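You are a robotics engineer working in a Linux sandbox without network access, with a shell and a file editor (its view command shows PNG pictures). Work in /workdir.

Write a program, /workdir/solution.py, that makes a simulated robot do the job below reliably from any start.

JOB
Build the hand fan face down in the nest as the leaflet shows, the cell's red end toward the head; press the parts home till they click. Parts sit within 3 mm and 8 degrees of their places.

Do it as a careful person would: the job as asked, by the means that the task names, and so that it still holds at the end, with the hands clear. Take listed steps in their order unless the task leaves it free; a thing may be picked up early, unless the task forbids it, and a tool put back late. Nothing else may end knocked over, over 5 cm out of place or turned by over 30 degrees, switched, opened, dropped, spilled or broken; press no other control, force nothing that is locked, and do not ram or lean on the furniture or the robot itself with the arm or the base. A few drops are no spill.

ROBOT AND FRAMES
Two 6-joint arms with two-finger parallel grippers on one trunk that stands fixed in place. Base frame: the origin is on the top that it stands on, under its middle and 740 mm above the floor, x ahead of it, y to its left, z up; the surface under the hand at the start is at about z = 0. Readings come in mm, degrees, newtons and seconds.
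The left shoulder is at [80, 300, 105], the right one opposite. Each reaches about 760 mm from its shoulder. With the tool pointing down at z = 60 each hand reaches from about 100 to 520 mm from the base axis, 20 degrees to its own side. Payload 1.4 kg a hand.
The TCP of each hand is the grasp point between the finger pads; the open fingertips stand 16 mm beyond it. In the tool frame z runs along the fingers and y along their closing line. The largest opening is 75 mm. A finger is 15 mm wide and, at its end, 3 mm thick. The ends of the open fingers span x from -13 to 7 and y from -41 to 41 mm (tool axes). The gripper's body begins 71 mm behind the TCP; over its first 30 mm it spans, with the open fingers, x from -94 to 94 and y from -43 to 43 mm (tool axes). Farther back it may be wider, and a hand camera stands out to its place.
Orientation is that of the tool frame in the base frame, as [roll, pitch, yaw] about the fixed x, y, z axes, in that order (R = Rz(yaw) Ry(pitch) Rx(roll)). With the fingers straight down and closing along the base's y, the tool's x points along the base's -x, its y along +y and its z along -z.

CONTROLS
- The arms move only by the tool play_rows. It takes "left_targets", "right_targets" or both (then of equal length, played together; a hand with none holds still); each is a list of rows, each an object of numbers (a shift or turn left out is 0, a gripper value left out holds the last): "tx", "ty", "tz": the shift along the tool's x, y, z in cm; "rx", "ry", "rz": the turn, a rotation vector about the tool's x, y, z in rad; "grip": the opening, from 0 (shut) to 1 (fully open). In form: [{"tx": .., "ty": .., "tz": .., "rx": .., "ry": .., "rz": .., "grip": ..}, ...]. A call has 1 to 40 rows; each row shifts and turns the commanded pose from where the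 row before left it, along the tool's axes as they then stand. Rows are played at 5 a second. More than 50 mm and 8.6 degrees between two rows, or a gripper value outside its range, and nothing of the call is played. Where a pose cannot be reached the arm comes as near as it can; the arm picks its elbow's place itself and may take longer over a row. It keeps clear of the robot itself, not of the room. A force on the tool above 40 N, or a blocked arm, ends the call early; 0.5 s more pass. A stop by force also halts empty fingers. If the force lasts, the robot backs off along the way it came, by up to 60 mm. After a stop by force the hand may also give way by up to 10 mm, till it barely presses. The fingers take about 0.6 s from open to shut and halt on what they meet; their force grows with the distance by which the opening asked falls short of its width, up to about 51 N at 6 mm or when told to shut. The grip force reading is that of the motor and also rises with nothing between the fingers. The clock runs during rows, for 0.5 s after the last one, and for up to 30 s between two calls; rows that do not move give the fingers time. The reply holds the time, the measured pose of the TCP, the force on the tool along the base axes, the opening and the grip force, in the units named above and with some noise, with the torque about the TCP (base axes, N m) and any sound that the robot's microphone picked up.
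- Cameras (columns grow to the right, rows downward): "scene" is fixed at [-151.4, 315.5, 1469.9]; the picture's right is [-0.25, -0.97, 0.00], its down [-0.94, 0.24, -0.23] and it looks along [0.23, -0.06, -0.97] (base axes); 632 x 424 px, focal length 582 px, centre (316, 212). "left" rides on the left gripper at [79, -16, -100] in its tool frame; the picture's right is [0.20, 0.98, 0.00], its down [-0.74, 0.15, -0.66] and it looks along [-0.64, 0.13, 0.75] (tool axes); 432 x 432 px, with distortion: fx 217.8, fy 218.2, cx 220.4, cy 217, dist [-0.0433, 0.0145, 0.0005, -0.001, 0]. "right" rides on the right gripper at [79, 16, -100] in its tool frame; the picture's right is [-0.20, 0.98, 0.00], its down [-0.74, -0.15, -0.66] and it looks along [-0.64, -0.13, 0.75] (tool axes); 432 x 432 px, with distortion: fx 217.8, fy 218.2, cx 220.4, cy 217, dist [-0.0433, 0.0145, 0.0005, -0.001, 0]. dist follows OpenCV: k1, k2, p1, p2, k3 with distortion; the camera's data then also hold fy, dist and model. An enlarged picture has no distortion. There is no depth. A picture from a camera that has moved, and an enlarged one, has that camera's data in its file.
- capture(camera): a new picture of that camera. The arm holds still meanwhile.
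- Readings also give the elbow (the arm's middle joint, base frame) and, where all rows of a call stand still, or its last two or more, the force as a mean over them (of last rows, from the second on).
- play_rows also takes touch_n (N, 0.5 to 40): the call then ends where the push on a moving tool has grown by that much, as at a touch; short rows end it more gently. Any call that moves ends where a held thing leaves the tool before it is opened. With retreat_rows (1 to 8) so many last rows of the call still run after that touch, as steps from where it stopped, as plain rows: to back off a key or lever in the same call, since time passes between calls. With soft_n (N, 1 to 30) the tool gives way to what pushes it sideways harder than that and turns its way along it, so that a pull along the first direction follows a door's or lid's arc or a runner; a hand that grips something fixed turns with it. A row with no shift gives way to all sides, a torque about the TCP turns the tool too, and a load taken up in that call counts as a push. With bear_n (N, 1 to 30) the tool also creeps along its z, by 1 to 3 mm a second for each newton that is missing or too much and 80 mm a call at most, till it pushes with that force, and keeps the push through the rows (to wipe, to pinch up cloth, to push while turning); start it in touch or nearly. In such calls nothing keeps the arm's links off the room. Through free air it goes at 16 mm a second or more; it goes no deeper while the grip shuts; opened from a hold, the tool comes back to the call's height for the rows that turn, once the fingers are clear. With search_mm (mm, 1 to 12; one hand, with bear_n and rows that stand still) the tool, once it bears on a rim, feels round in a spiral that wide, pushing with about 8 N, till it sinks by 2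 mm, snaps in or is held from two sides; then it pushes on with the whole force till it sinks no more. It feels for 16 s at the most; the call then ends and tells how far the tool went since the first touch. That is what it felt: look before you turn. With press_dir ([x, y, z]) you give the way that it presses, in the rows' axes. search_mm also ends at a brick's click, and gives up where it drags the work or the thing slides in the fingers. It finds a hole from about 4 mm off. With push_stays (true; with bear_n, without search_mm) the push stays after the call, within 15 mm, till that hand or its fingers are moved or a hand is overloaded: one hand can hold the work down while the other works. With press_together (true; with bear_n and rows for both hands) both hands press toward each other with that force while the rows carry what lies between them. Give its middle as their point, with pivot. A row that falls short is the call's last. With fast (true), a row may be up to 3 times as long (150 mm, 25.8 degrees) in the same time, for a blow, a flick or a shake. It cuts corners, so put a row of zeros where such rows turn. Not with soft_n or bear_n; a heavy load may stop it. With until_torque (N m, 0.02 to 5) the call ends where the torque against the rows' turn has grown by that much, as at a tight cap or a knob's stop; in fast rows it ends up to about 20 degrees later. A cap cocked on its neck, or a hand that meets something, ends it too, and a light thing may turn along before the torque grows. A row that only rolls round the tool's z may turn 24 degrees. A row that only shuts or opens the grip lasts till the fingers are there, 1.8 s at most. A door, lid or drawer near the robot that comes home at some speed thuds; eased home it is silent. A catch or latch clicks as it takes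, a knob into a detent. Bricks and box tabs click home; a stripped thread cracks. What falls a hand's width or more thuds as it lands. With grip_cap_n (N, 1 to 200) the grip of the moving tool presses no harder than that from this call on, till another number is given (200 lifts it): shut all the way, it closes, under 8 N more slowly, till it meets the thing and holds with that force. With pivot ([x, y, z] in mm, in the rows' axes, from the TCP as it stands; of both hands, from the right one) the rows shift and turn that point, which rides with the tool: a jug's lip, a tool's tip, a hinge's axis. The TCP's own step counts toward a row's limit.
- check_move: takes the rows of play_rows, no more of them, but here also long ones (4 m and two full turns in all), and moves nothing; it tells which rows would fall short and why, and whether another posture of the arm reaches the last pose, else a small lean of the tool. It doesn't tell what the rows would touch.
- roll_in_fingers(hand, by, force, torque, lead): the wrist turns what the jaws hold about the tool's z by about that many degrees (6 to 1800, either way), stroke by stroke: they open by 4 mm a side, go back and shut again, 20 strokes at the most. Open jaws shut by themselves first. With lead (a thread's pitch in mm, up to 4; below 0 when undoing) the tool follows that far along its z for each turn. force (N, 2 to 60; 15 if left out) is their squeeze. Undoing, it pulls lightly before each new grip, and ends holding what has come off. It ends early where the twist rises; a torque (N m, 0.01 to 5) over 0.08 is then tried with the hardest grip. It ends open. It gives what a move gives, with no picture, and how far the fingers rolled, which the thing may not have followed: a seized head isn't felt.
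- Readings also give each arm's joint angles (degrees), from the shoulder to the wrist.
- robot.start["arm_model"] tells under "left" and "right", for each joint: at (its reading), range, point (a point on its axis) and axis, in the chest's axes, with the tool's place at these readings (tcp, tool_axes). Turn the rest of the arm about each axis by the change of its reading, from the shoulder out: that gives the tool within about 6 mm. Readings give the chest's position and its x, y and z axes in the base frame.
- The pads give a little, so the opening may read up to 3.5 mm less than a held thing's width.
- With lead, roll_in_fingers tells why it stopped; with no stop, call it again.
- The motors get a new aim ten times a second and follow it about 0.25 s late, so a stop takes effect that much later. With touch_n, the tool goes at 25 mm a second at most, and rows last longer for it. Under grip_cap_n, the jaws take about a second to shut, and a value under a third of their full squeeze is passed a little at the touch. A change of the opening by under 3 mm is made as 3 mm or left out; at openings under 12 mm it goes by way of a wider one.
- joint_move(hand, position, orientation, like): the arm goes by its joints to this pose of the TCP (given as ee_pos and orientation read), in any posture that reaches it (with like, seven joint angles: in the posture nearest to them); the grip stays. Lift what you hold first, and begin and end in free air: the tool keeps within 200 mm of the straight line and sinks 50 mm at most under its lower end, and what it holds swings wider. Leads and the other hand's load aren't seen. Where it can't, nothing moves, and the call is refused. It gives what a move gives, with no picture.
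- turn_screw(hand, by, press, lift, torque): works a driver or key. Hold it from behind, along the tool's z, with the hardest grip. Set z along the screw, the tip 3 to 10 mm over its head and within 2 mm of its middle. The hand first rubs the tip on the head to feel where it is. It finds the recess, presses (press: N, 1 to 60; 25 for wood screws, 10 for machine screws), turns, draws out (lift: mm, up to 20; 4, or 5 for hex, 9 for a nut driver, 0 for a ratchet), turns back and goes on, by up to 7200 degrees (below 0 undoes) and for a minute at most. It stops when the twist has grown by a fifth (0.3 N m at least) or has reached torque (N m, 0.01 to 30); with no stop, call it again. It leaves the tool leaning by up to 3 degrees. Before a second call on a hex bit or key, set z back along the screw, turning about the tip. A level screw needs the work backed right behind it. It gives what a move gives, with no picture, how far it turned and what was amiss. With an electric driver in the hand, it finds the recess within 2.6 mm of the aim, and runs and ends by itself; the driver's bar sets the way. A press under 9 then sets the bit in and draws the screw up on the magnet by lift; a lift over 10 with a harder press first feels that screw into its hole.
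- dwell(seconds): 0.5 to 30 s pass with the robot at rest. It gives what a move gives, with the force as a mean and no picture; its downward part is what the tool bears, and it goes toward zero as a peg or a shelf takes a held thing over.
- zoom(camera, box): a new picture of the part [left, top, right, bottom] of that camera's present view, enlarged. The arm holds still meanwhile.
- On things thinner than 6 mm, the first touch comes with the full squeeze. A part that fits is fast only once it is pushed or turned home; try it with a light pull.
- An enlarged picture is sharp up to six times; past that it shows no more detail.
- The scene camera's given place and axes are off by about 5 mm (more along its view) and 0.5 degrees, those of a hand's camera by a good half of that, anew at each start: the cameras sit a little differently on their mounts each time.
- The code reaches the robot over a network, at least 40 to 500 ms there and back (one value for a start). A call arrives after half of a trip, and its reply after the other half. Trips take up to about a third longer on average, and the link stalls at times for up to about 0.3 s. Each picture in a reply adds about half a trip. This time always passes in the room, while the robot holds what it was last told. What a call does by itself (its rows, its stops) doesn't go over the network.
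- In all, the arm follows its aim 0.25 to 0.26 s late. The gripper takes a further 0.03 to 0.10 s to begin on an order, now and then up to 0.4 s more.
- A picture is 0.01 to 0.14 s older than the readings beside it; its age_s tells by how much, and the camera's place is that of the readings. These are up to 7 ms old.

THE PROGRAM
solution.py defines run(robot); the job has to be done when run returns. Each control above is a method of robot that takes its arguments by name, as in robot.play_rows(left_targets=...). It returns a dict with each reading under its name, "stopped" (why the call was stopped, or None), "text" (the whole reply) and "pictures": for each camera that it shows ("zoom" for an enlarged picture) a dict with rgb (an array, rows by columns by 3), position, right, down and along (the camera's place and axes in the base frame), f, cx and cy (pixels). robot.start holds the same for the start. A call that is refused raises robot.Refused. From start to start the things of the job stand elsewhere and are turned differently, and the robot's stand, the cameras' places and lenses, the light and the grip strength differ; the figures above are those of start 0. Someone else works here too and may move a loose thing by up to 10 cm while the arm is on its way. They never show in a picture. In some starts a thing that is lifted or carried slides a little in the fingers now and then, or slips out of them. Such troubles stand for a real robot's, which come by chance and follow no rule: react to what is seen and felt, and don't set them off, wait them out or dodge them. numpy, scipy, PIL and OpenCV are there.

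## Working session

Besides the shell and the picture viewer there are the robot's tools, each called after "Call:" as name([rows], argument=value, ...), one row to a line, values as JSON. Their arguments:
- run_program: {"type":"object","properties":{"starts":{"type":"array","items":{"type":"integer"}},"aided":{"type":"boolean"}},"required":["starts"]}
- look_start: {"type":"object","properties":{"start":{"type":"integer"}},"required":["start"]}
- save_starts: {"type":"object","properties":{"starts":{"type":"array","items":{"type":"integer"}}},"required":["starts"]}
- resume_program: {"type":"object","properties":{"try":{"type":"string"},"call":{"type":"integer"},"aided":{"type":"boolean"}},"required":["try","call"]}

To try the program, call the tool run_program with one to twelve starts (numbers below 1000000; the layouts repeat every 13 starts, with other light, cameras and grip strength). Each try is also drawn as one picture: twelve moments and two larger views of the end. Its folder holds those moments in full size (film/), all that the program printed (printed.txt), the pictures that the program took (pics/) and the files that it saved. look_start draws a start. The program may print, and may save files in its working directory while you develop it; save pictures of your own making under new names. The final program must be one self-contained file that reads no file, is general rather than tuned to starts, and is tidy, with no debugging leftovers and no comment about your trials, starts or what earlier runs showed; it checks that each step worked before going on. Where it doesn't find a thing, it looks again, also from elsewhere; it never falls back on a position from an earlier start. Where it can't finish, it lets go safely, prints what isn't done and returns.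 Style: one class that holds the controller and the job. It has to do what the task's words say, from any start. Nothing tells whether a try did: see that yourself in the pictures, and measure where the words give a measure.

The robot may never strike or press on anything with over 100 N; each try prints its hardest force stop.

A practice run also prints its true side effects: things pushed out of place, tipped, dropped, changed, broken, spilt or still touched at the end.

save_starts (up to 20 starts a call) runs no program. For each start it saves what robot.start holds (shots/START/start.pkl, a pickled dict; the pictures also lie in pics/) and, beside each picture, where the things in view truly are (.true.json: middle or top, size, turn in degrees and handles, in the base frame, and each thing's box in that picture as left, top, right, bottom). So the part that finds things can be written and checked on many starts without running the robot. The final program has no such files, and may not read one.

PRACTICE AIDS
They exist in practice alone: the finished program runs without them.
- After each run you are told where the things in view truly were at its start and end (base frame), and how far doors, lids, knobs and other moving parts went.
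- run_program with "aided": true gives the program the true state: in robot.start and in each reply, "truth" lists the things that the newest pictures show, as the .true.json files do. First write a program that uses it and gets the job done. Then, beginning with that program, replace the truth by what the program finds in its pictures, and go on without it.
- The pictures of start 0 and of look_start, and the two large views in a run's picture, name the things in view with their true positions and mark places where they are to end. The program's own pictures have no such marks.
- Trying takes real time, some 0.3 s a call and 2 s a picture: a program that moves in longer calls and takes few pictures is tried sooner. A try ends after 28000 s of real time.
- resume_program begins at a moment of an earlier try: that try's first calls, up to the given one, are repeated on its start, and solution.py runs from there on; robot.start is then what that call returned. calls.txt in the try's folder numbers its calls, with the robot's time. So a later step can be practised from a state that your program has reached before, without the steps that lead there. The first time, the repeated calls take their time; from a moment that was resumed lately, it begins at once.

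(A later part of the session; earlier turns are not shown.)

Call:
run_program(starts=[85,86,87,88,89,90,91,92,93,94,95,96])

```text
start 85: the program ran to its end; ended at 1136 s after 906 calls; force stops 0; side effects: none; picture: runs/089_start85/film.png
truly, at the start (base frame, mm): front housing middle [421.0, 240.0, 13.0], turned -33.0 degrees; ceramic cooler tile middle [189.0, 441.0, 16.0], turned -74.0 degrees; round grille middle [195.0, 95.0, 6.0], turned -89.0 degrees; copper heat sink middle [307.0, 85.0, 5.0], turned -11.0 degrees; small motor middle [84.0, 151.0, 8.0], turned 99.0 degrees; small rotor middle [281.0, 558.0, 8.0], turned -63.0 degrees; bare frame middle [362.0, 401.0, 9.0], turned 118.0 degrees; driver board middle [202.0, 393.0, 19.0], turned -74.0 degrees; banded cell middle [25.0, 151.0, 9.0], turned -158.0 degrees; cell clamp middle [229.0, -147.0, 6.0], turned 178.0 degrees; wire loop middle [215.0, 345.0, 16.0], turned -74.0 degrees; open back shell middle [392.0, 49.0, 17.0], turned 12.0 degrees; trim ring middle [277.0, -28.0, 5.0], turned 143.0 degrees; carton of trim rings middle [599.0, -345.0, 55.0], turned -88.0 degrees; hand fan leaflet middle [587.0, 169.0, 133.0], turned -92.0 degrees; carton of rotors middle [593.0, -155.0, 85.0], turned -89.0 degrees
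truly, at the end (base frame, mm): front housing middle [332.0, 175.0, 23.0], turned -87.0 degrees; round grille middle [333.0, 175.0, 67.0], turned -54.0 degrees; copper heat sink middle [332.0, 175.0, 24.0], turned 87.0 degrees; small rotor middle [332.0, 175.0, 46.0], turned -159.0 degrees; bare frame middle [281.0, 175.0, 32.0], turned -90.0 degrees; wire loop middle [193.0, 175.0, 34.0], turned -89.0 degrees; open back shell middle [282.0, 176.0, 45.0], turned -90.0 degrees; trim ring middle [332.0, 175.0, 70.0], turned 172.0 degrees; parts pallet middle [202.0, 393.0, 8.0], turned -75.0 degrees
13 built

start 86: the program ran to its end; ended at 1100 s after 853 calls; force stops 0; side effects: none; picture: runs/089_start86/film.png
truly, at the start (base frame, mm): front housing middle [97.0, 91.0, 13.0], turned -4.0 degrees; ceramic cooler tile middle [245.0, 384.0, 16.0], turned -100.0 degrees; round grille middle [255.0, -115.0, 6.0], turned 69.0 degrees; copper heat sink middle [421.0, 420.0, 5.0], turned -37.0 degrees; small motor middle [368.0, 389.0, 8.0], turned -45.0 degrees; small rotor middle [259.0, 463.0, 8.0], turned -82.0 degrees; bare frame middle [357.0, 277.0, 9.0], turned -161.0 degrees; driver board middle [237.0, 335.0, 19.0], turned -100.0 degrees; banded cell middle [137.0, 369.0, 9.0], turned -79.0 degrees; cell clamp middle [155.0, 180.0, 6.0], turned 83.0 degrees; wire loop middle [227.0, 286.0, 16.0], turned -100.0 degrees; open back shell middle [296.0, 45.0, 17.0], turned -25.0 degrees; trim ring middle [345.0, -123.0, 5.0], turned -17.0 degrees; parts pallet middle [237.0, 335.0, 8.0], turned -100.0 degrees; hand fan leaflet middle [573.0, 178.0, 133.0], turned -90.0 degrees; carton of trim rings middle [599.0, -345.0,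 55.0], turned -88.0 degrees
truly, at the end (base frame, mm): front housing middle [333.0, 175.0, 23.0], turned -90.0 degrees; round grille middle [334.0, 175.0, 67.0], turned -3.0 degrees; copper heat sink middle [333.0, 175.0, 24.0], turned -90.0 degrees; small motor middle [333.0, 175.0, 34.0], turned -39.0 degrees; small rotor middle [333.0, 175.0, 46.0], turned -155.0 degrees; bare frame middle [282.0, 175.0, 32.0], turned -90.0 degrees; wire loop middle [194.0, 175.0, 34.0], turned -89.0 degrees; open back shell middle [283.0, 175.0, 45.0], turned -90.0 degrees; trim ring middle [333.0, 175.0, 70.0], turned 43.0 degrees; parts pallet middle [236.0, 335.0, 8.0], turned -100.0 degrees
13 built

start 87: the program ran to its end; ended at 1162 s after 829 calls; force stops 0; side effects: none; picture: runs/089_start87/film.png
truly, at the start (base frame, mm): front housing middle [352.0, 278.0, 13.0], turned 117.0 degrees; round grille middle [221.0, 40.0, 6.0], turned 19.0 degrees; copper heat sink middle [407.0, 182.0, 5.0], turned -95.0 degrees; small rotor middle [408.0, 501.0, 8.0], turned -34.0 degrees; bare frame middle [139.0, 141.0, 9.0], turned -91.0 degrees; driver board middle [225.0, 336.0, 19.0], turned -86.0 degrees; banded cell middle [113.0, -36.0, 9.0], turned -126.0 degrees; cell clamp middle [124.0, 58.0, 6.0], turned -143.0 degrees; wire loop middle [228.0, 286.0, 16.0], turned -86.0 degrees; open back shell middle [412.0, 51.0, 17.0], turned 3.0 degrees; trim ring middle [210.0, -102.0, 5.0], turned 141.0 degrees; parts pallet middle [225.0, 336.0, 8.0], turned -86.0 degrees; carton of trim rings middle [599.0, -345.0, 55.0], turned -88.0 degrees; hand fan leaflet middle [588.0, 160.0, 133.0], turned -90.0 degrees; carton of rotors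 middle [593.0, -155.0, 85.0], turned -89.0 degrees; carton of back shells middle [599.0, 505.0, 70.0], turned -91.0 degrees
truly, at the end (base frame, mm): front housing middle [332.0, 175.0, 23.0], turned -89.0 degrees; round grille middle [332.0, 175.0, 67.0], turned 52.0 degrees; copper heat sink middle [332.0, 175.0, 24.0], turned -179.0 degrees; small rotor middle [332.0, 175.0, 46.0], turned -155.0 degrees; bare frame middle [281.0, 175.0, 32.0], turned -90.0 degrees; wire loop middle [192.0, 174.0, 34.0], turned -89.0 degrees; open back shell middle [282.0, 174.0, 45.0], turned -89.0 degrees; trim ring middle [332.0, 175.0, 70.0], turned 112.0 degrees; parts pallet middle [225.0, 336.0, 8.0], turned -86.0 degrees
13 built

start 88: the program ran to its end; ended at 1259 s after 892 calls; force stops 0; side effects: none; picture: runs/089_start88/film.png
truly, at the start (base frame, mm): ceramic cooler tile middle [233.0, 354.0, 16.0], turned -102.0 degrees; round grille middle [103.0, -86.0, 6.0], turned -134.0 degrees; copper heat sink middle [367.0, 259.0, 5.0], turned 162.0 degrees; small motor middle [346.0, 611.0, 8.0], turned -139.0 degrees; small rotor middle [138.0, 228.0, 8.0], turned -99.0 degrees; bare frame middle [327.0, 497.0, 9.0], turned 142.0 degrees; driver board middle [222.0, 305.0, 19.0], turned -102.0 degrees; banded cell middle [446.0, 93.0, 9.0], turned 20.0 degrees; cell clamp middle [270.0, 64.0, 6.0], turned -24.0 degrees; wire loop middle [210.0, 257.0, 16.0], turned -102.0 degrees; open back shell middle [350.0, 8.0, 17.0], turned -13.0 degrees; trim ring middle [300.0, -186.0, 5.0], turned 157.0 degrees; parts pallet middle [222.0, 305.0, 8.0], turned -102.0 degrees; carton of trim rings middle [599.0, -345.0, 55.0],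 turned -88.0 degrees; hand fan leaflet middle [592.0, 180.0, 133.0], turned -87.0 degrees; carton of rotors middle [593.0, -155.0, 85.0], turned -89.0 degrees
truly, at the end (base frame, mm): front housing middle [333.0, 175.0, 23.0], turned -90.0 degrees; round grille middle [333.0, 175.0, 67.0], turned -149.0 degrees; copper heat sink middle [333.0, 175.0, 24.0], turned 180.0 degrees; small rotor middle [333.0, 175.0, 46.0], turned -156.0 degrees; bare frame middle [281.0, 175.0, 32.0], turned -90.0 degrees; driver board middle [291.0, 175.0, 37.0], turned -89.0 degrees; banded cell middle [246.0, 175.0, 34.0], turned -90.0 degrees; wire loop middle [193.0, 176.0, 34.0], turned -90.0 degrees; open back shell middle [283.0, 175.0, 45.0], turned -90.0 degrees; trim ring middle [333.0, 175.0, 70.0], turned 132.0 degrees; parts pallet middle [222.0, 305.0, 8.0], turned -102.0 degrees
13 built

start 89: the program ran to its end; ended at 1032 s after 839 calls; force stops 0; side effects: none; picture: runs/089_start89/film.png
truly, at the start (base frame, mm): front housing middle [439.0, 216.0, 13.0], turned -7.0 degrees; round grille middle [135.0, 9.0, 6.0], turned -172.0 degrees; copper heat sink middle [246.0, 263.0, 5.0], turned -56.0 degrees; small motor middle [120.0, 234.0, 8.0], turned -175.0 degrees; small rotor middle [280.0, 344.0, 8.0], turned 137.0 degrees; bare frame middle [382.0, 417.0, 9.0], turned 7.0 degrees; driver board middle [187.0, 377.0, 19.0], turned -88.0 degrees; banded cell middle [332.0, 264.0, 9.0], turned 24.0 degrees; cell clamp middle [211.0, -151.0, 6.0], turned -110.0 degrees; wire loop middle [188.0, 327.0, 16.0], turned -88.0 degrees; open back shell middle [389.0, 43.0, 17.0], turned -13.0 degrees; trim ring middle [139.0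, 114.0, 5.0], turned -117.0 degrees; carton of trim rings middle [599.0, -345.0, 55.0], turned -88.0 degrees; hand fan leaflet middle [604.0, 189.0, 133.0], turned -87.0 degrees; carton of rotors middle [593.0, -155.0, 85.0], turned -89.0 degrees; parts pallet middle [187.0, 377.0, 8.0], turned -88.0 degrees
truly, at the end (base frame, mm): front housing middle [333.0, 175.0, 23.0], turned -89.0 degrees; round grille middle [333.0, 175.0, 67.0], turned -127.0 degrees; copper heat sink middle [333.0, 175.0, 24.0], turned 0.0 degrees; small rotor middle [333.0, 175.0, 46.0], turned 133.0 degrees; bare frame middle [281.0, 175.0, 32.0], turned -90.0 degrees; banded cell middle [246.0, 175.0, 34.0], turned -91.0 degrees; wire loop middle [193.0, 175.0, 34.0], turned -90.0 degrees; open back shell middle [283.0, 175.0, 45.0], turned -90.0 degrees; trim ring middle [333.0, 175.0, 70.0], turned -42.0 degrees; parts pallet middle [188.0, 376.0, 8.0], turned -88.0 degrees
13 built

start 90: the program ran to its end; ended at 1356 s after 869 calls; force stops 0; side effects: none; picture: runs/089_start90/film.png
truly, at the start (base frame, mm): front housing middle [267.0, 520.0, 13.0], turned -61.0 degrees; ceramic cooler tile middle [175.0, 423.0, 16.0], turned -71.0 degrees; round grille middle [187.0, 65.0, 6.0], turned -134.0 degrees; copper heat sink middle [430.0, 269.0, 5.0], turned -170.0 degrees; small motor middle [89.0, 179.0, 8.0], turned 52.0 degrees; small rotor middle [164.0, 248.0, 8.0], turned -164.0 degrees; bare frame middle [318.0, 348.0, 9.0], turned 164.0 degrees; banded cell middle [281.0, 75.0, 9.0], turned 115.0 degrees; cell clamp middle [397.0, 204.0, 6.0], turned 77.0 degrees; open back shell middle [391.0, 53.0, 17.0], turned 7.0 degrees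; trim ring middle [286.0, -179.0, 5.0], turned 127.0 degrees; hand fan leaflet middle [581.0, 179.0, 133.0], turned -83.0 degrees; carton of trim rings middle [599.0, -345.0, 55.0], turned -88.0 degrees; carton of rotors middle [593.0, -155.0, 85.0], turned -89.0 degrees; parts pallet middle [191.0, 376.0, 8.0], turned -71.0 degrees; carton of back shells middle [599.0, 505.0, 70.0], turned -91.0 degrees
truly, at the end (base frame, mm): front housing middle [333.0, 174.0, 23.0], turned -91.0 degrees; round grille middle [333.0, 175.0, 67.0], turned -108.0 degrees; copper heat sink middle [333.0, 174.0, 24.0], turned -91.0 degrees; small rotor middle [333.0, 174.0, 46.0], turned 130.0 degrees; bare frame middle [282.0, 175.0, 32.0], turned -90.0 degrees; cell clamp middle [248.0, 175.0, 39.0], turned 90.0 degrees; wire loop middle [193.0, 175.0, 34.0], turned -90.0 degrees; open back shell middle [283.0, 174.0, 45.0], turned -90.0 degrees; trim ring middle [333.0, 174.0, 70.0], turned -166.0 degrees; parts pallet middle [191.0, 376.0, 8.0], turned -71.0 degrees
13 built

start 91: the program ran to its end; ended at 1208 s after 853 calls; force stops 0; side effects: none; picture: runs/089_start91/film.png
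truly, at the start (base frame, mm): front housing middle [170.0, 53.0, 13.0], turned 150.0 degrees; ceramic cooler tile middle [232.0, 416.0, 16.0], turned -123.0 degrees; round grille middle [347.0, -78.0, 6.0], turned -148.0 degrees; copper heat sink middle [240.0, 85.0, 5.0], turned -90.0 degrees; small motor middle [113.0, 460.0, 8.0], turned 155.0 degrees; small rotor middle [300.0, 564.0, 8.0], turned 158.0 degrees; bare frame middle [156.0, 598.0, 9.0], turned 15.0 degrees; driver board middle [204.0, 374.0, 19.0], turned -123.0 degrees; banded cell middle [186.0, -61.0, 9.0], turned -150.0 degrees; cell clamp middle [383.0, 266.0, 6.0], turned -99.0 degrees; wire loop middle [176.0, 332.0, 16.0], turned -123.0 degrees; open back shell middle [348.0, 109.0, 17.0], turned 19.0 degrees; trim ring middle [9.0, 130.0, 5.0], turned -63.0 degrees; hand fan leaflet middle [548.0, 235.0, 133.0], turned -87.0 degrees; carton of trim rings middle [549.0, -295.0, 55.0], turned -88.0 degrees; parts pallet middle [204.0, 374.0, 8.0], turned -123.0 degrees
truly, at the end (base frame, mm): front housing middle [282.0, 225.0, 23.0], turned -90.0 degrees; round grille middle [283.0, 225.0, 67.0], turned -37.0 degrees; copper heat sink middle [282.0, 225.0, 24.0], turned 1.0 degrees; small rotor middle [282.0, 225.0, 46.0], turned 76.0 degrees; bare frame middle [231.0, 225.0, 32.0], turned -90.0 degrees; cell clamp middle [197.0, 225.0, 39.0], turned -90.0 degrees; open back shell middle [232.0, 225.0, 45.0], turned -90.0 degrees; trim ring middle [282.0, 225.0, 70.0], turned 102.0 degrees; parts pallet middle [204.0, 374.0, 8.0], turned -123.0 degrees; carton of drums middle [543.0, -525.0, 55.0], turned -92.0 degrees; carton of back shells middle [549.0, 555.0, 70.0], turned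 -91.0 degrees
13 built

start 92: the program ran to its end; ended at 1145 s after 904 calls; force stops 0; side effects: none; picture: runs/089_start92/film.png
truly, at the start (base frame, mm): front housing middle [273.0, 90.0, 13.0], turned 67.0 degrees; ceramic cooler tile middle [145.0, 71.0, 16.0], turned -98.0 degrees; small motor middle [401.0, -26.0, 8.0], turned 152.0 degrees; small rotor middle [121.0, 194.0, 8.0], turned -113.0 degrees; bare frame middle [264.0, -62.0, 9.0], turned -177.0 degrees; driver board middle [138.0, 22.0, 19.0], turned -98.0 degrees; banded cell middle [403.0, -300.0, 9.0], turned 166.0 degrees; cell clamp middle [205.0, -106.0, 6.0], turned 104.0 degrees; wire loop middle [130.0, -28.0, 16.0], turned -98.0 degrees; open back shell middle [324.0, -346.0, 17.0], turned -13.0 degrees; trim ring middle [236.0, -511.0, 5.0], turned 38.0 degrees; carton of front housings middle [543.0, 345.0, 55.0], turned -92.0 degrees; carton of back shells middle [549.0, 155.0, 70.0], turned -91.0 degrees; hand fan leaflet middle [564.0, -159.0, 133.0], turned -90.0 degrees; carton of rotors middle [543.0, -505.0, 85.0], turned -89.0 degrees; parts pallet middle [138.0, 22.0, 8.0], turned -98.0 degrees
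truly, at the end (base frame, mm): front housing middle [283.0, -175.0, 23.0], turned -91.0 degrees; round grille middle [283.0, -176.0, 67.0], turned 101.0 degrees; small rotor middle [283.0, -175.0, 46.0], turned -165.0 degrees; bare frame middle [232.0, -175.0, 32.0], turned -90.0 degrees; wire loop middle [143.0, -175.0, 34.0], turned -90.0 degrees; open back shell middle [233.0, -175.0, 45.0], turned -90.0 degrees; trim ring middle [283.0, -175.0, 70.0], turned 118.0 degrees; carton of rotors middle [543.0, -505.0, 85.0], turned -89.0 degrees
13 built

start 93: the program ran to its end; ended at 1486 s after 1049 calls; force stops 0; side effects: none; picture: runs/089_start93/film.png
truly, at the start (base frame, mm): front housing middle [341.0, 389.0, 13.0], turned 106.0 degrees; ceramic cooler tile middle [225.0, 390.0, 16.0], turned -108.0 degrees; round grille middle [252.0, 92.0, 6.0], turned -128.0 degrees; copper heat sink middle [318.0, 485.0, 5.0], turned 26.0 degrees; small motor middle [343.0, 288.0, 8.0], turned 60.0 degrees; small rotor middle [380.0, 551.0, 8.0], turned -149.0 degrees; bare frame middle [132.0, 525.0, 9.0], turned 148.0 degrees; driver board middle [210.0, 342.0, 19.0], turned -108.0 degrees; banded cell middle [128.0, 80.0, 9.0], turned 13.0 degrees; cell clamp middle [212.0, -17.0, 6.0], turned 92.0 degrees; open back shell middle [352.0, 11.0, 17.0], turned 5.0 degrees; trim ring middle [352.0, -136.0, 5.0], turned 7.0 degrees; hand fan leaflet middle [521.0, 188.0, 133.0], turned -91.0 degrees; carton of trim rings middle [599.0, -345.0, 55.0], turned -88.0 degrees; parts pallet middle [210.0, 342.0, 8.0], turned -108.0 degrees; carton of rotors middle [593.0, -155.0, 85.0], turned -89.0 degrees
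truly, at the end (base frame, mm): front housing middle [333.0, 176.0, 23.0], turned -90.0 degrees; round grille middle [333.0, 175.0, 67.0], turned -19.0 degrees; copper heat sink middle [333.0, 176.0, 24.0], turned 0.0 degrees; small motor middle [333.0, 175.0, 34.0], turned -17.0 degrees; small rotor middle [333.0, 176.0, 46.0], turned 76.0 degrees; bare frame middle [282.0, 175.0, 32.0], turned -90.0 degrees; open back shell middle [283.0, 175.0, 45.0], turned -90.0 degrees; trim ring middle [333.0, 176.0, 70.0], turned 127.0 degrees; parts pallet middle [210.0, 342.0, 8.0], turned -108.0 degrees
13 built

start 94: the program ran to its end; ended at 1078 s after 825 calls; force stops 0; side effects: none; picture: runs/089_start94/film.png
truly, at the start (base frame, mm): front housing middle [244.0, 163.0, 13.0], turned -133.0 degrees; ceramic cooler tile middle [159.0, 25.0, 16.0], turned -97.0 degrees; round grille middle [261.0, -462.0, 6.0], turned -124.0 degrees; copper heat sink middle [221.0, 91.0, 5.0], turned 69.0 degrees; small motor middle [30.0, 94.0, 8.0], turned 12.0 degrees; small rotor middle [94.0, 150.0, 8.0], turned -131.0 degrees; bare frame middle [365.0, 14.0, 9.0], turned 13.0 degrees; driver board middle [153.0, -25.0, 19.0], turned -97.0 degrees; banded cell middle [380.0, -218.0, 9.0], turned -144.0 degrees; cell clamp middle [237.0, -306.0, 6.0], turned -132.0 degrees; wire loop middle [146.0, -75.0, 16.0], turned -97.0 degrees; open back shell middle [363.0, -361.0, 17.0], turned -2.0 degrees; trim ring middle [122.0, -544.0, 5.0], turned 36.0 degrees; carton of front housings middle [543.0, 345.0, 55.0], turned -92.0 degrees; hand fan leaflet middle [550.0, -183.0, 133.0], turned -86.0 degrees; carton of back shells middle [549.0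, 155.0, 70.0], turned -91.0 degrees
truly, at the end (base frame, mm): front housing middle [283.0, -176.0, 23.0], turned -90.0 degrees; round grille middle [283.0, -176.0, 67.0], turned -49.0 degrees; copper heat sink middle [283.0, -176.0, 24.0], turned 0.0 degrees; small motor middle [283.0, -176.0, 34.0], turned 2.0 degrees; small rotor middle [283.0, -176.0, 46.0], turned -167.0 degrees; bare frame middle [232.0, -175.0, 32.0], turned -90.0 degrees; wire loop middle [143.0, -175.0, 34.0], turned -91.0 degrees; open back shell middle [233.0, -175.0, 45.0], turned -91.0 degrees; trim ring middle [283.0, -176.0, 70.0], turned 147.0 degrees; carton of rotors middle [543.0, -505.0, 85.0], turned -89.0 degrees
13 built

start 95: the program ran to its end; ended at 1117 s after 880 calls; force stops 0; side effects: none; picture: runs/089_start95/film.png
truly, at the start (base frame, mm): front housing middle [407.0, 360.0, 13.0], turned -135.0 degrees; ceramic cooler tile middle [287.0, 256.0, 16.0], turned -111.0 degrees; round grille middle [244.0, -67.0, 6.0], turned 102.0 degrees; copper heat sink middle [362.0, 254.0, 5.0], turned 164.0 degrees; small motor middle [183.0, 139.0, 8.0], turned -59.0 degrees; small rotor middle [375.0, 161.0, 8.0], turned -95.0 degrees; bare frame middle [169.0, 447.0, 9.0], turned 87.0 degrees; driver board middle [269.0, 209.0, 19.0], turned -111.0 degrees; banded cell middle [353.0, -254.0, 9.0], turned 88.0 degrees; cell clamp middle [406.0, -132.0, 6.0], turned -76.0 degrees; wire loop middle [251.0, 163.0, 16.0], turned -111.0 degrees; open back shell middle [385.0, -4.0, 17.0], turned -26.0 degrees; trim ring middle [84.0, -76.0, 5.0], turned 68.0 degrees; parts pallet middle [269.0, 209.0, 8.0], turned -111.0 degrees;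 carton of rotors middle [593.0, -255.0, 85.0], turned -89.0 degrees; carton of back shells middle [599.0, 405.0, 70.0], turned -91.0 degrees
truly, at the end (base frame, mm): front housing middle [333.0, 76.0, 23.0], turned -89.0 degrees; round grille middle [333.0, 75.0, 67.0], turned -16.0 degrees; copper heat sink middle [333.0, 76.0, 24.0], turned 178.0 degrees; small rotor middle [333.0, 76.0, 46.0], turned -170.0 degrees; bare frame middle [282.0, 76.0, 32.0], turned -90.0 degrees; driver board middle [292.0, 76.0, 37.0], turned -89.0 degrees; wire loop middle [193.0, 75.0, 34.0], turned -89.0 degrees; open back shell middle [283.0, 75.0, 45.0], turned -90.0 degrees; trim ring middle [333.0, 76.0, 70.0], turned -93.0 degrees; parts pallet middle [269.0, 209.0, 8.0], turned -111.0 degrees
13 built

start 96: the program ran to its end; ended at 1113 s after 903 calls; force stops 0; side effects: none; picture: runs/089_start96/film.png
truly, at the start (base frame, mm): front housing middle [280.0, 80.0, 13.0], turned -155.0 degrees; ceramic cooler tile middle [292.0, 454.0, 16.0], turned -105.0 degrees; round grille middle [188.0, 36.0, 6.0], turned -30.0 degrees; copper heat sink middle [375.0, 290.0, 5.0], turned -134.0 degrees; small motor middle [396.0, 190.0, 8.0], turned 122.0 degrees; small rotor middle [316.0, 284.0, 8.0], turned -62.0 degrees; bare frame middle [407.0, 482.0, 9.0], turned 159.0 degrees; driver board middle [280.0, 406.0, 19.0], turned -105.0 degrees; banded cell middle [249.0, 261.0, 9.0], turned 0.0 degrees; cell clamp middle [35.0, 129.0, 6.0], turned 171.0 degrees; wire loop middle [266.0, 358.0, 16.0], turned -105.0 degrees; open back shell middle [425.0, -9.0, 17.0], turned 7.0 degrees; trim ring middle [118.0, -157.0, 5.0], turned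 151.0 degrees; parts pallet middle [280.0, 406.0, 8.0], turned -105.0 degrees; carton of trim rings middle [599.0, -345.0, 55.0], turned -88.0 degrees; hand fan leaflet middle [604.0, 160.0, 133.0], turned -91.0 degrees
truly, at the end (base frame, mm): front housing middle [333.0, 174.0, 23.0], turned -90.0 degrees; ceramic cooler tile middle [333.0, 174.0, 18.0], turned 180.0 degrees; round grille middle [333.0, 174.0, 67.0], turned 0.0 degrees; copper heat sink middle [333.0, 174.0, 24.0], turned -90.0 degrees; small motor middle [333.0, 174.0, 34.0], turned -23.0 degrees; small rotor middle [333.0, 174.0, 46.0], turned -80.0 degrees; bare frame middle [282.0, 175.0, 32.0], turned -90.0 degrees; driver board middle [292.0, 175.0, 37.0], turned -92.0 degrees; wire loop middle [193.0, 176.0, 34.0], turned -91.0 degrees; open back shell middle [283.0, 174.0, 45.0], turned -90.0 degrees; trim ring middle [333.0, 174.0, 70.0], turned 96.0 degrees; parts pallet middle [280.0, 406.0, 8.0], turned -105.0 degrees
13 built
```

```bash
cd /workdir; python3 dev/sm.py runs/089_* | sed -E 's/\[[^]]*\]//g' | sed -E 's/(<<[^>]*>> )\1+/\1+ /g' | cut -c1-900; grep -h -c "heard: snap" runs/089_*/log.txt | tr '\n' ' '; grep -H -E "TROUBLE|pop|thud|SLID|ASKEW" runs/089_*/log.txt | cut -c1-220
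```

```text
## runs/089_start85  t 1730 cpu 104
ready@73: | surveyed@162: | housing@199: Dl L1 | tile@262: Dl L5 ASKEW | sink@303: Dl L1* P19 | motor@406: Rl Rl Dl L2* P14 | rotor@450: Dl L1* P14 | frame@523: Rl Dl L1* P19 | board@575: Dl L1* P14 | cell@625: Dl L5* P9 | clamp@693: Rr Dl L-0* P14 | loop@746: Dl L2* P24 | shell@823: Rl Dl L0* P19 | grille@862: Dl L0 | ring@905: Dl L2* P24 | !!The fan is built.
## runs/089_start86  t 1710 cpu 103
ready@73: | surveyed@156: | housing@200: Dl(0.28) L1 | tile@229: Dl L5 | sink@293: Rl Dl L1* P14 | motor@364: Rl Dl L2* P14 | rotor@404: Dl L2* P14 | frame@465: Dl L1* P24 | board@510: Dl L2* P14 | cell@580: Rl Dl L5* P9 | clamp@635: Rl Dl L1* P14 | loop@681: Dl L3* P19 | shell@738: Dl L2* P24 | grille@780: Dl L0 | ring@852: Rr Dl L2* P24 | !!The fan is built.
## runs/089_start87  t 1717 cpu 99
ready@73: | surveyed@158: | housing@198: Dl L1 | tile@229: Dl L5 | sink@276: Dl L1* P14 | motor@343: Rl Dl L2* P14 | rotor@394: Dl L1* P14 | frame@445: Dl L1* P24 | board@491: Dl L1* P9 | cell@564: Rr Dl L5* P9 | clamp@611: Dl L1* P24 | loop@665: Dl L3* P19 | shell@745: Rr Dl L0* P24 | grille@782: Dl L1 | ring@828: Dl L2* P19 | !!The fan is built.
## runs/089_start88  t 1866 cpu 107
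ready@73: | surveyed@156: | housing@221: Rl Dl L1 | tile@257: Dl L5 | sink@307: Dl L1* P19 | motor@383: Rl Dl L2* P14 | rotor@431: Dl L2* P14 | frame@503: Rl Dl L-0* P19 | board@560: Dl L1* P14 | cell@635: Rl Dl L5* P9 | clamp@681: Dl L1* P14 | loop@737: Dl L3* P19 | shell@790: Dl {#743  left hand out of reach, approached as far as the arm can: row 1 (row 1: joint 6 at its end (1 is at the shoulder); short by 4.0 mm and 2.0 degre} {#746  left hand out of reach, approached as far as the arm can: row 6 (row 6: joint 6 at its end (1 is at the shoulder); short by 6.0 mm and 1.0 degre} L2* P19 | grille@824: Dl L1 | ring@891: Rr Dl L1* P19 | !!The fan is built.
## runs/089_start89  t 1645 cpu 97
ready@73: | surveyed@158: | housing@198: Dl L1 | tile@236: Dl L5 | sink@282: Dl L2* P19 | motor@375: Rl(0.31) Rl Dl L1* P14 | rotor@427: Dl L2* P14 | frame@481: Dl L0* P24 | board@527: Dl L1* P14 | cell@584: Dl L5* P9 | clamp@653: Rr Dl L1* P14 | loop@703: Dl(0.2) {#660  left hand out of reach, approached as far as the arm can: row 1 (row 1: the arm would meet the robot's body; short by 6.0 mm and 1.0 degrees)} L3* P19 | shell@751: Dl L2* P19 | grille@785: Dl L-0 | ring@838: Dl L2* P24 | !!The fan is built.
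## runs/089_start90  t 1876 cpu 104
ready@73: | surveyed@154: | housing@192: Dl L0 | tile@227: Dl L4 | sink@276: Dl L1* P14 | motor@372: Rl {#278  left hand out of reach, approached as far as the arm can: row 12 (row 12: the arm would meet the robot's body; short by 4.0 mm and 0.0 degrees)} <<the left arm was stopped on its way>> Rl(0.21) {#281  left hand out of reach, approached as far as the arm can: row 3 (row 3: the arm would meet the robot's body; short by 10.0 mm and 0.0 degrees)} <<the left arm was stopped on its way>> Rl(0.11) {#284  left hand out of reach, approached as far as the arm can: row 3 (row 3: the arm would meet the robot's body; short by 8.0 mm and 0.0 degrees)} <<the left arm was stopped on its way>> Rl(0.05) Rl Dl L2* P19 | rotor@423: Dl L1* P19 | frame@472: Dl L2* P24 | board@526: Dl L1* P14 | cell@575: Dl L5* P9 | clamp@637: Rl Dl L0* P19 | loop@688: Dl L3* P19 | shell@763: Rr Dl L2* P24 | grille@79
## runs/089_start91  t 1832 cpu 114
ready@73: | surveyed@162: | housing@204: Dl L1 | tile@239: Dl L5 | sink@297: Dl nosight <<the heat sink is no longer where it was>> Dl L1* P19 | motor@361: Rl Dl L1* P14 | rotor@406: Dl L2* P14 | frame@451: Dl L-0* P19 | board@503: Dl L1* P14 | cell@555: Dl L5* P9 | clamp@621: Rl Dl L0* P14 | loop@678: Dl(0.37) L2* P24 | shell@754: Rl Dl L-0* P24 | grille@814: Dl <<the fingers missed the grille>> Dl(0.28) L-1 | ring@852: Dl L1* P24 | !!The fan is built.
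## runs/089_start92  t 1755 cpu 119
ready@73: | surveyed@162: | housing@205: Dr L1 | tile@242: Dr L6 | sink@286: Dr L1* P19 | motor@385: Rr Rl Dr L2* P14 | rotor@451: Rl Dr L2* P19 | frame@533: Rl Dr L1* P24 | board@578: Dr L1* P14 | cell@662: Dr(0.34) L5 ASKEW L5* P9 | clamp@727: Rr Dr L1* P14 | loop@777: Dr L3* P19 | shell@826: Dr L2* P24 | grille@861: Dr L1 | ring@903: Dr L2* P19 | !!The fan is built.
## runs/089_start93  t 2211 cpu 114
ready@73: | surveyed@156: | housing@221: Rl Dl L1 | tile@256: Dl L6 | sink@305: Dl L2* P19 | motor@403: Rl Rl Dl L1* P14 | rotor@453: Dl L2* P14 | frame@521: Rl Dl L1* P19 | board@572: Dl L2* P14 | cell@639: Rl Dl L5* P9 | clamp@777: Dl L0 P24 L0 P24 L0* P14 | loop@857: Dl L2 P24* P14 | shell@933: Rr Dl L2* P19 | grille@975: Dl L1 | ring@1048: Rr Dl L2* P19 | !!The fan is built.
## runs/089_start94  t 1674 cpu 106
ready@73: | surveyed@160: | housing@201: Dr L1 | tile@236: Dr L5 | sink@281: Dr L1* P14 | motor@372: Rr Rr Dr L1* P14 | rotor@453: Dr(0.36) {#379  right hand out of reach, approached as far as the arm can: row 1 (row 1: the arm would meet the robot's body; short by 6.0 mm and 1.0 degrees)} {#380  right hand out of reach, approached as far as the arm can: row 1 (row 1: the arm would meet the robot's body; short by 7.0 mm and 1.0 degrees)} {#381  right hand out of reach, approached as far as the arm can: row 1 (row 1: the arm would meet the robot's body; short by 4.0 mm and 1.0 degrees)} {#382  right hand out of reach, approached as far as the arm can: row 1 (row 1: the arm would meet the robot's body; short by 3.0 mm and 1.0 degrees)} {#383  right hand out of reach, approached as far as the arm can: row 1 (row 1: the arm would meet the robot's body; short by 3.0 mm and 1.0 degrees)} {#384
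## runs/089_start95  t 1706 cpu 107
ready@73: | surveyed@162: | housing@223: Rl Dl L1 | tile@260: Dl L5 | sink@306: Dl L1* P14 | motor@397: Rl Rl Dl L2* P14 | rotor@443: Dl L2* P14 | frame@489: Dl L1* P19 | board@541: Dl L1* P14 | cell@612: Rr Dl L5* P9 | clamp@679: Rr Dl L-0* P19 | loop@732: Dl L2* P19 | shell@789: Dl L2* P19 | grille@823: Dl L0 | ring@879: Dl L2* P24 | !!The fan is built.
## runs/089_start96  t 1777 cpu 103
ready@73: | surveyed@160: | housing@202: Dl L1 | tile@243: Dl L6 | sink@290: Dl L1* P14 | motor@373: Rl Rr Dl L3* P14 | rotor@419: Dl L2* P14 | frame@506: Rl nosight <<the frame is no longer where it was>> Rl Dl L1* P19 | board@542: Dl L1* P14 | cell@590: Dl L5* P9 | clamp@653: Rl Dl L1* P14 | loop@707: Dl L3* P19 | shell@826: Rl Dl L2 P24 P29* P24 | grille@857: Dl L0 | ring@902: Dl L2* P24 | !!The fan is built.
10 10 10 10 10 10 10 10 10 10 10 10 runs/089_start85/log.txt:  placed [ 0.61  1.74  1.78 15.6  -0.08  4.41] 0.58 33.54 0.75 53.62 ASKEW
runs/089_start90/log.txt:TROUBLE the left arm was stopped on its way
runs/089_start90/log.txt:TROUBLE the left arm was stopped on its way
runs/089_start90/log.txt:TROUBLE the left arm was stopped on its way
runs/089_start90/log.txt:  in hand [-1.32 -0.08 -2.18  0.03 -0.59 -0.02] 0.43 153.88 0.62 307.47 SLID
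runs/089_start91/log.txt:TROUBLE the heat sink is no longer where it was
runs/089_start91/log.txt:TROUBLE the fingers missed the grille
runs/089_start92/log.txt:  placed [-0.96 -1.15  4.8  -8.9   0.51 -0.53] 0.4 29.79 0.64 84.57 ASKEW
runs/089_start94/log.txt:TROUBLE the fingers missed the rotor
runs/089_start96/log.txt:TROUBLE the frame is no longer where it was
```

View /workdir/runs/089_start93/film.png

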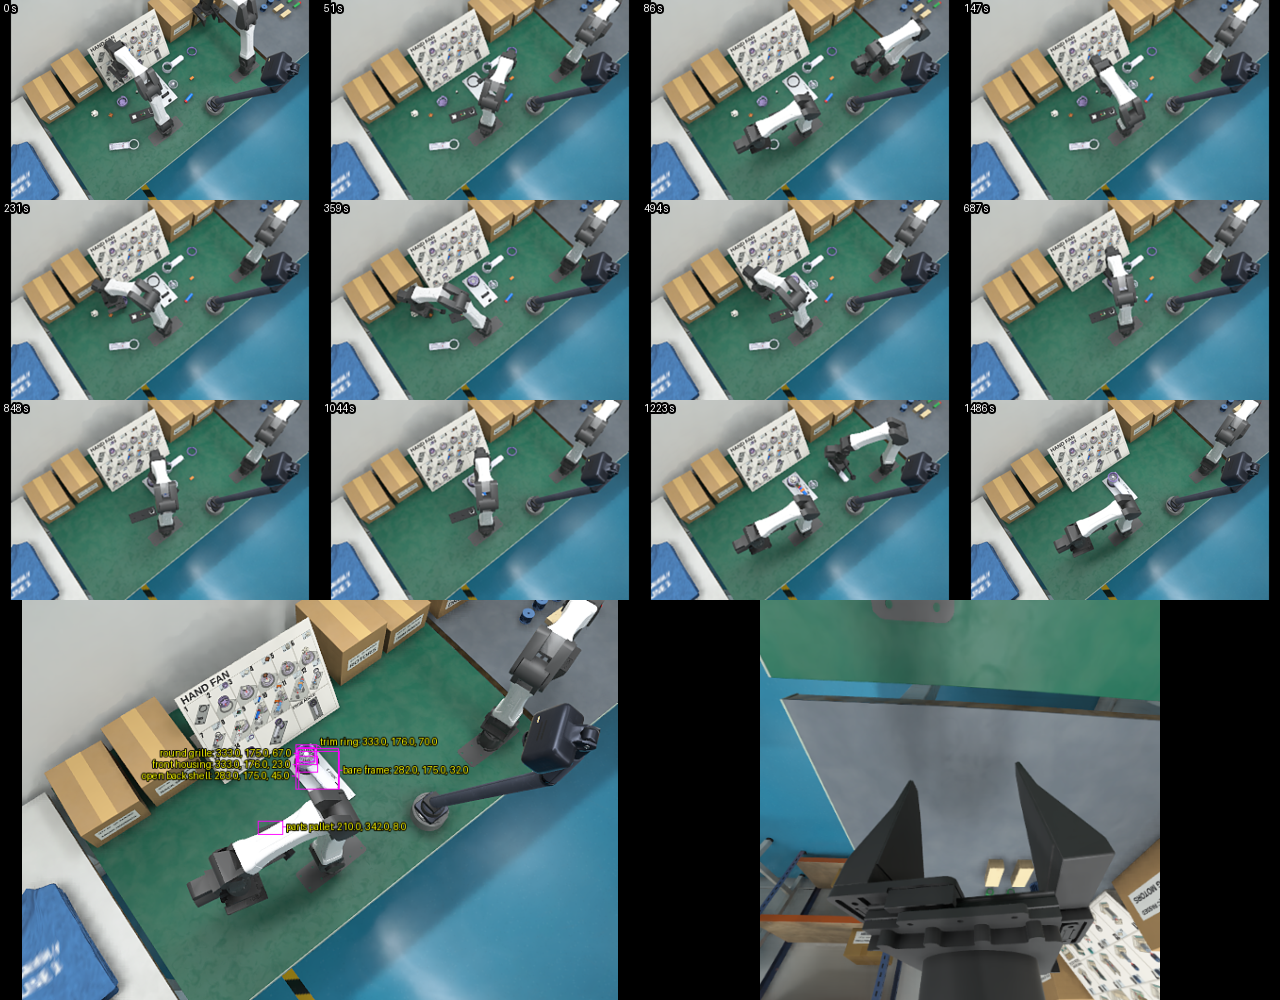

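```bash
cd /workdir; F='grep -v -E "settle|nest \[|work \["'; echo == 85 tile; awk '/^plan cooler tile/{f=1} /built cooler tile/{f=0} f' runs/089_start85/log.txt | grep -v -E "settle|nest \[|work \[" | cut -c1-170; echo == 93 clamp;  awk '/^plan cell clamp/{f=1} /built cell clamp/{f=0} f' runs/089_start93/log.txt | grep -v -E "settle|nest \[|work \[|strain|relaxed" | cut -c1-170; echo == 91 grille; awk '/^plan grille/{f=1} /built grille/{f=0} f' runs/089_start91/log.txt | grep -v -E "settle|nest \[|work \[|strain|relaxed" | cut -c1-170
```

```text
== 85 tile
plan cooler tile left direct 0.95 0
  sight [0.88 1.66 0.23 0.54 0.07 0.19] 0.84 r 193.99 free z 0.42
  grip 18.6 20 off [-0.24  0.2  -0.25] [-0.62  0.48 -0.54]
  in hand [-0.23  0.08  0.05  0.01 -0.92 -0.37] 0.67 29.9 0.67 29.9 
== checkpoint 213 over cooler tile t 462 cpu 38
  in hand [-0.02 -0.01  0.    0.01 -0.07 -0.07] 0.75 35.72 0.75 35.72 
  in hand [ 0.04  0.01  0.03  0.02  0.24 -0.07] 0.73 34.43 0.73 34.43 
  start [-0.83  0.24  7.62] dipped [-0.54  0.33  6.92]
  slid [-0.51 -0.25  4.82]
  lowered [-0.51 -0.25  4.82] [-2.1  0.1  2.6]
  strain [-0.08  0.77 -0.07 -0.06  0.05  0.03]
  relaxed [-0.7  -0.16  5.33] [ 0.1 -0.4 -0.9]
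  placed [ 0.61  1.74  1.78 15.6  -0.08  4.41] 0.58 33.54 0.75 53.62 ASKEW
centre
  placed [ 0.02  0.38 -0.   -0.18 -0.32  5.44] 0.7 34.69 0.68 35.1 
== 93 clamp
plan cell clamp left direct 0.91 0
  sight [ 2.12 -0.18 -0.01  0.57  0.34  0.68] 0.71 r 353.59 free z 0.15
  grip 23.9 25 off [-0.12  0.33 -0.31] [-0.07  0.63 -1.86]
  in hand [-0.89  0.37 -0.27  0.95  2.47 -1.2 ] 0.68 44.23 0.68 44.23 
== checkpoint 652 over cell clamp t 1503 cpu 73
  in hand [ 0.01  0.03 -0.    0.02  0.55 -0.03] 0.63 39.05 0.68 46.2 
  in hand [ 0.06  0.03  0.02  0.06  0.17 -0.01] 0.65 41.72 0.68 46.2 
  start [0.36 1.55 5.11] dipped [-0.93  0.11  0.16]
  lowered [-0.93  0.11  0.16] [ 0.2 -0.1  2.8]
  placed [ 0.65 -0.28 -1.22 -4.42  0.51  0.57] 0.65 63.03 0.68 79.57 
  push 24 [-0.82  0.74 -0.97] [ 0.9 -1.9 29.3]
  placed [ 0.63 -0.27 -1.1  -4.39  0.66  0.62] 0.65 62.92 0.67 78.95 
  grip 23.9 25 off [ 0.27  0.62 -0.14] [ 0.39  0.93 -0.24]
  in hand [-0.37  0.4  -0.31 -0.34  2.15 -0.33] 0.68 47.02 0.68 47.02 
== checkpoint 699 over cell clamp t 1579 cpu 78
  in hand [-0.01  0.05 -0.03  0.01  0.44  0.04] 0.59 37.35 0.64 42.74 
  in hand [ 0.04  0.02  0.01  0.02  0.12 -0.02] 0.64 42.72 0.68 51.0 
  start [0.54 0.69 5.22] dipped [-0.3  -0.8   0.45]
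  lowered [-0.3  -0.8   0.45] [-1.3  1.   0.4]
  placed [ 1.   -0.38 -1.15 -4.48  0.86  0.38] 0.67 69.47 0.68 80.07 
  push 24 [-1.63  0.71 -0.57] [ 0.4 -0.2 27.4]
  placed [ 0.93 -0.36 -0.88 -4.41  0.64  0.27] 0.65 64.54 0.67 79.47 
  grip 23.9 25 off [0.06 0.46 0.03] [0.04 0.25 0.7 ]
  in hand [ 1.24  0.46 -0.18 -0.61  2.44 -0.32] 0.68 56.99 0.68 56.99 
== checkpoint 747 over cell clamp t 1645 cpu 83
  in hand [ 0.02  0.03 -0.    0.    0.07 -0.03] 0.58 44.21 0.64 53.43 
  in hand [ 0.    0.03 -0.01  0.    0.08 -0.05] 0.6 47.06 0.64 53.96 
  start [0.56 1.96 4.88] dipped [-0.58  1.33  0.07]
  lowered [-0.58  1.33  0.07] [-2.1 -0.1  0.1]
  placed [0.18 0.04 0.97 0.15 0.61 0.08] 0.61 68.01 0.6 65.84 
  #775  heard: snap
  push 14 [ 0.87 -1.15 -0.7 ] [ 2.  -2.  17.7]
== 91 grille
plan grille left direct 0.56 0
  sight [-2.68  0.93  3.21 -0.21  0.15  0.16] 0.63 r 474.27 free z 3.65
  grip 23.4 14 off [ 0.72 -1.1   3.47] [ 0.72 -1.1   3.47]
TROUBLE the fingers missed the grille
== checkpoint 768 trouble t 1690 cpu 96
doubt [346.23 -78.06   8.  ] 50
  blob [345.12 -78.76   8.  ] 28.3
    grille 0.66 1.00 0.96 z1.4
found grille [348.45 -77.2    0.  ] 0 2.14
plan grille left direct 0.28 0
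  sight [-3.02 -1.57  3.27 -0.41  0.05 -4.22] 0.63 r 474.35 free z 3.73
  grip 12.2 14 off [-0.62 -0.57  0.3 ] [-1.12 -0.56 -0.  ]
  in hand [ 2.71 -0.08  0.08  0.52  0.22  0.19] 0.66 195.11 0.66 195.11 
== checkpoint 796 over grille t 1742 cpu 104
  in hand [-0.01  0.04 -0.04 -0.06  0.04  0.01] 0.65 187.77 0.65 190.58 
  in hand [ 0.01  0.04 -0.02 -0.06  0.01  0.01] 0.66 193.88 0.66 193.88 
  start [0.3  0.25 9.06] dipped [-0.13 -0.21  4.38]
  slid [-0.31 -0.2   2.08]
  slid [ 0.24 -0.02 -0.73]
  lowered [ 0.24 -0.02 -0.73] [-1.9  0.6  1. ]
  placed [ 0.23 -0.09 -0.32  0.06 -0.11  0.06] 0.59 159.4 0.5 123.16 
```

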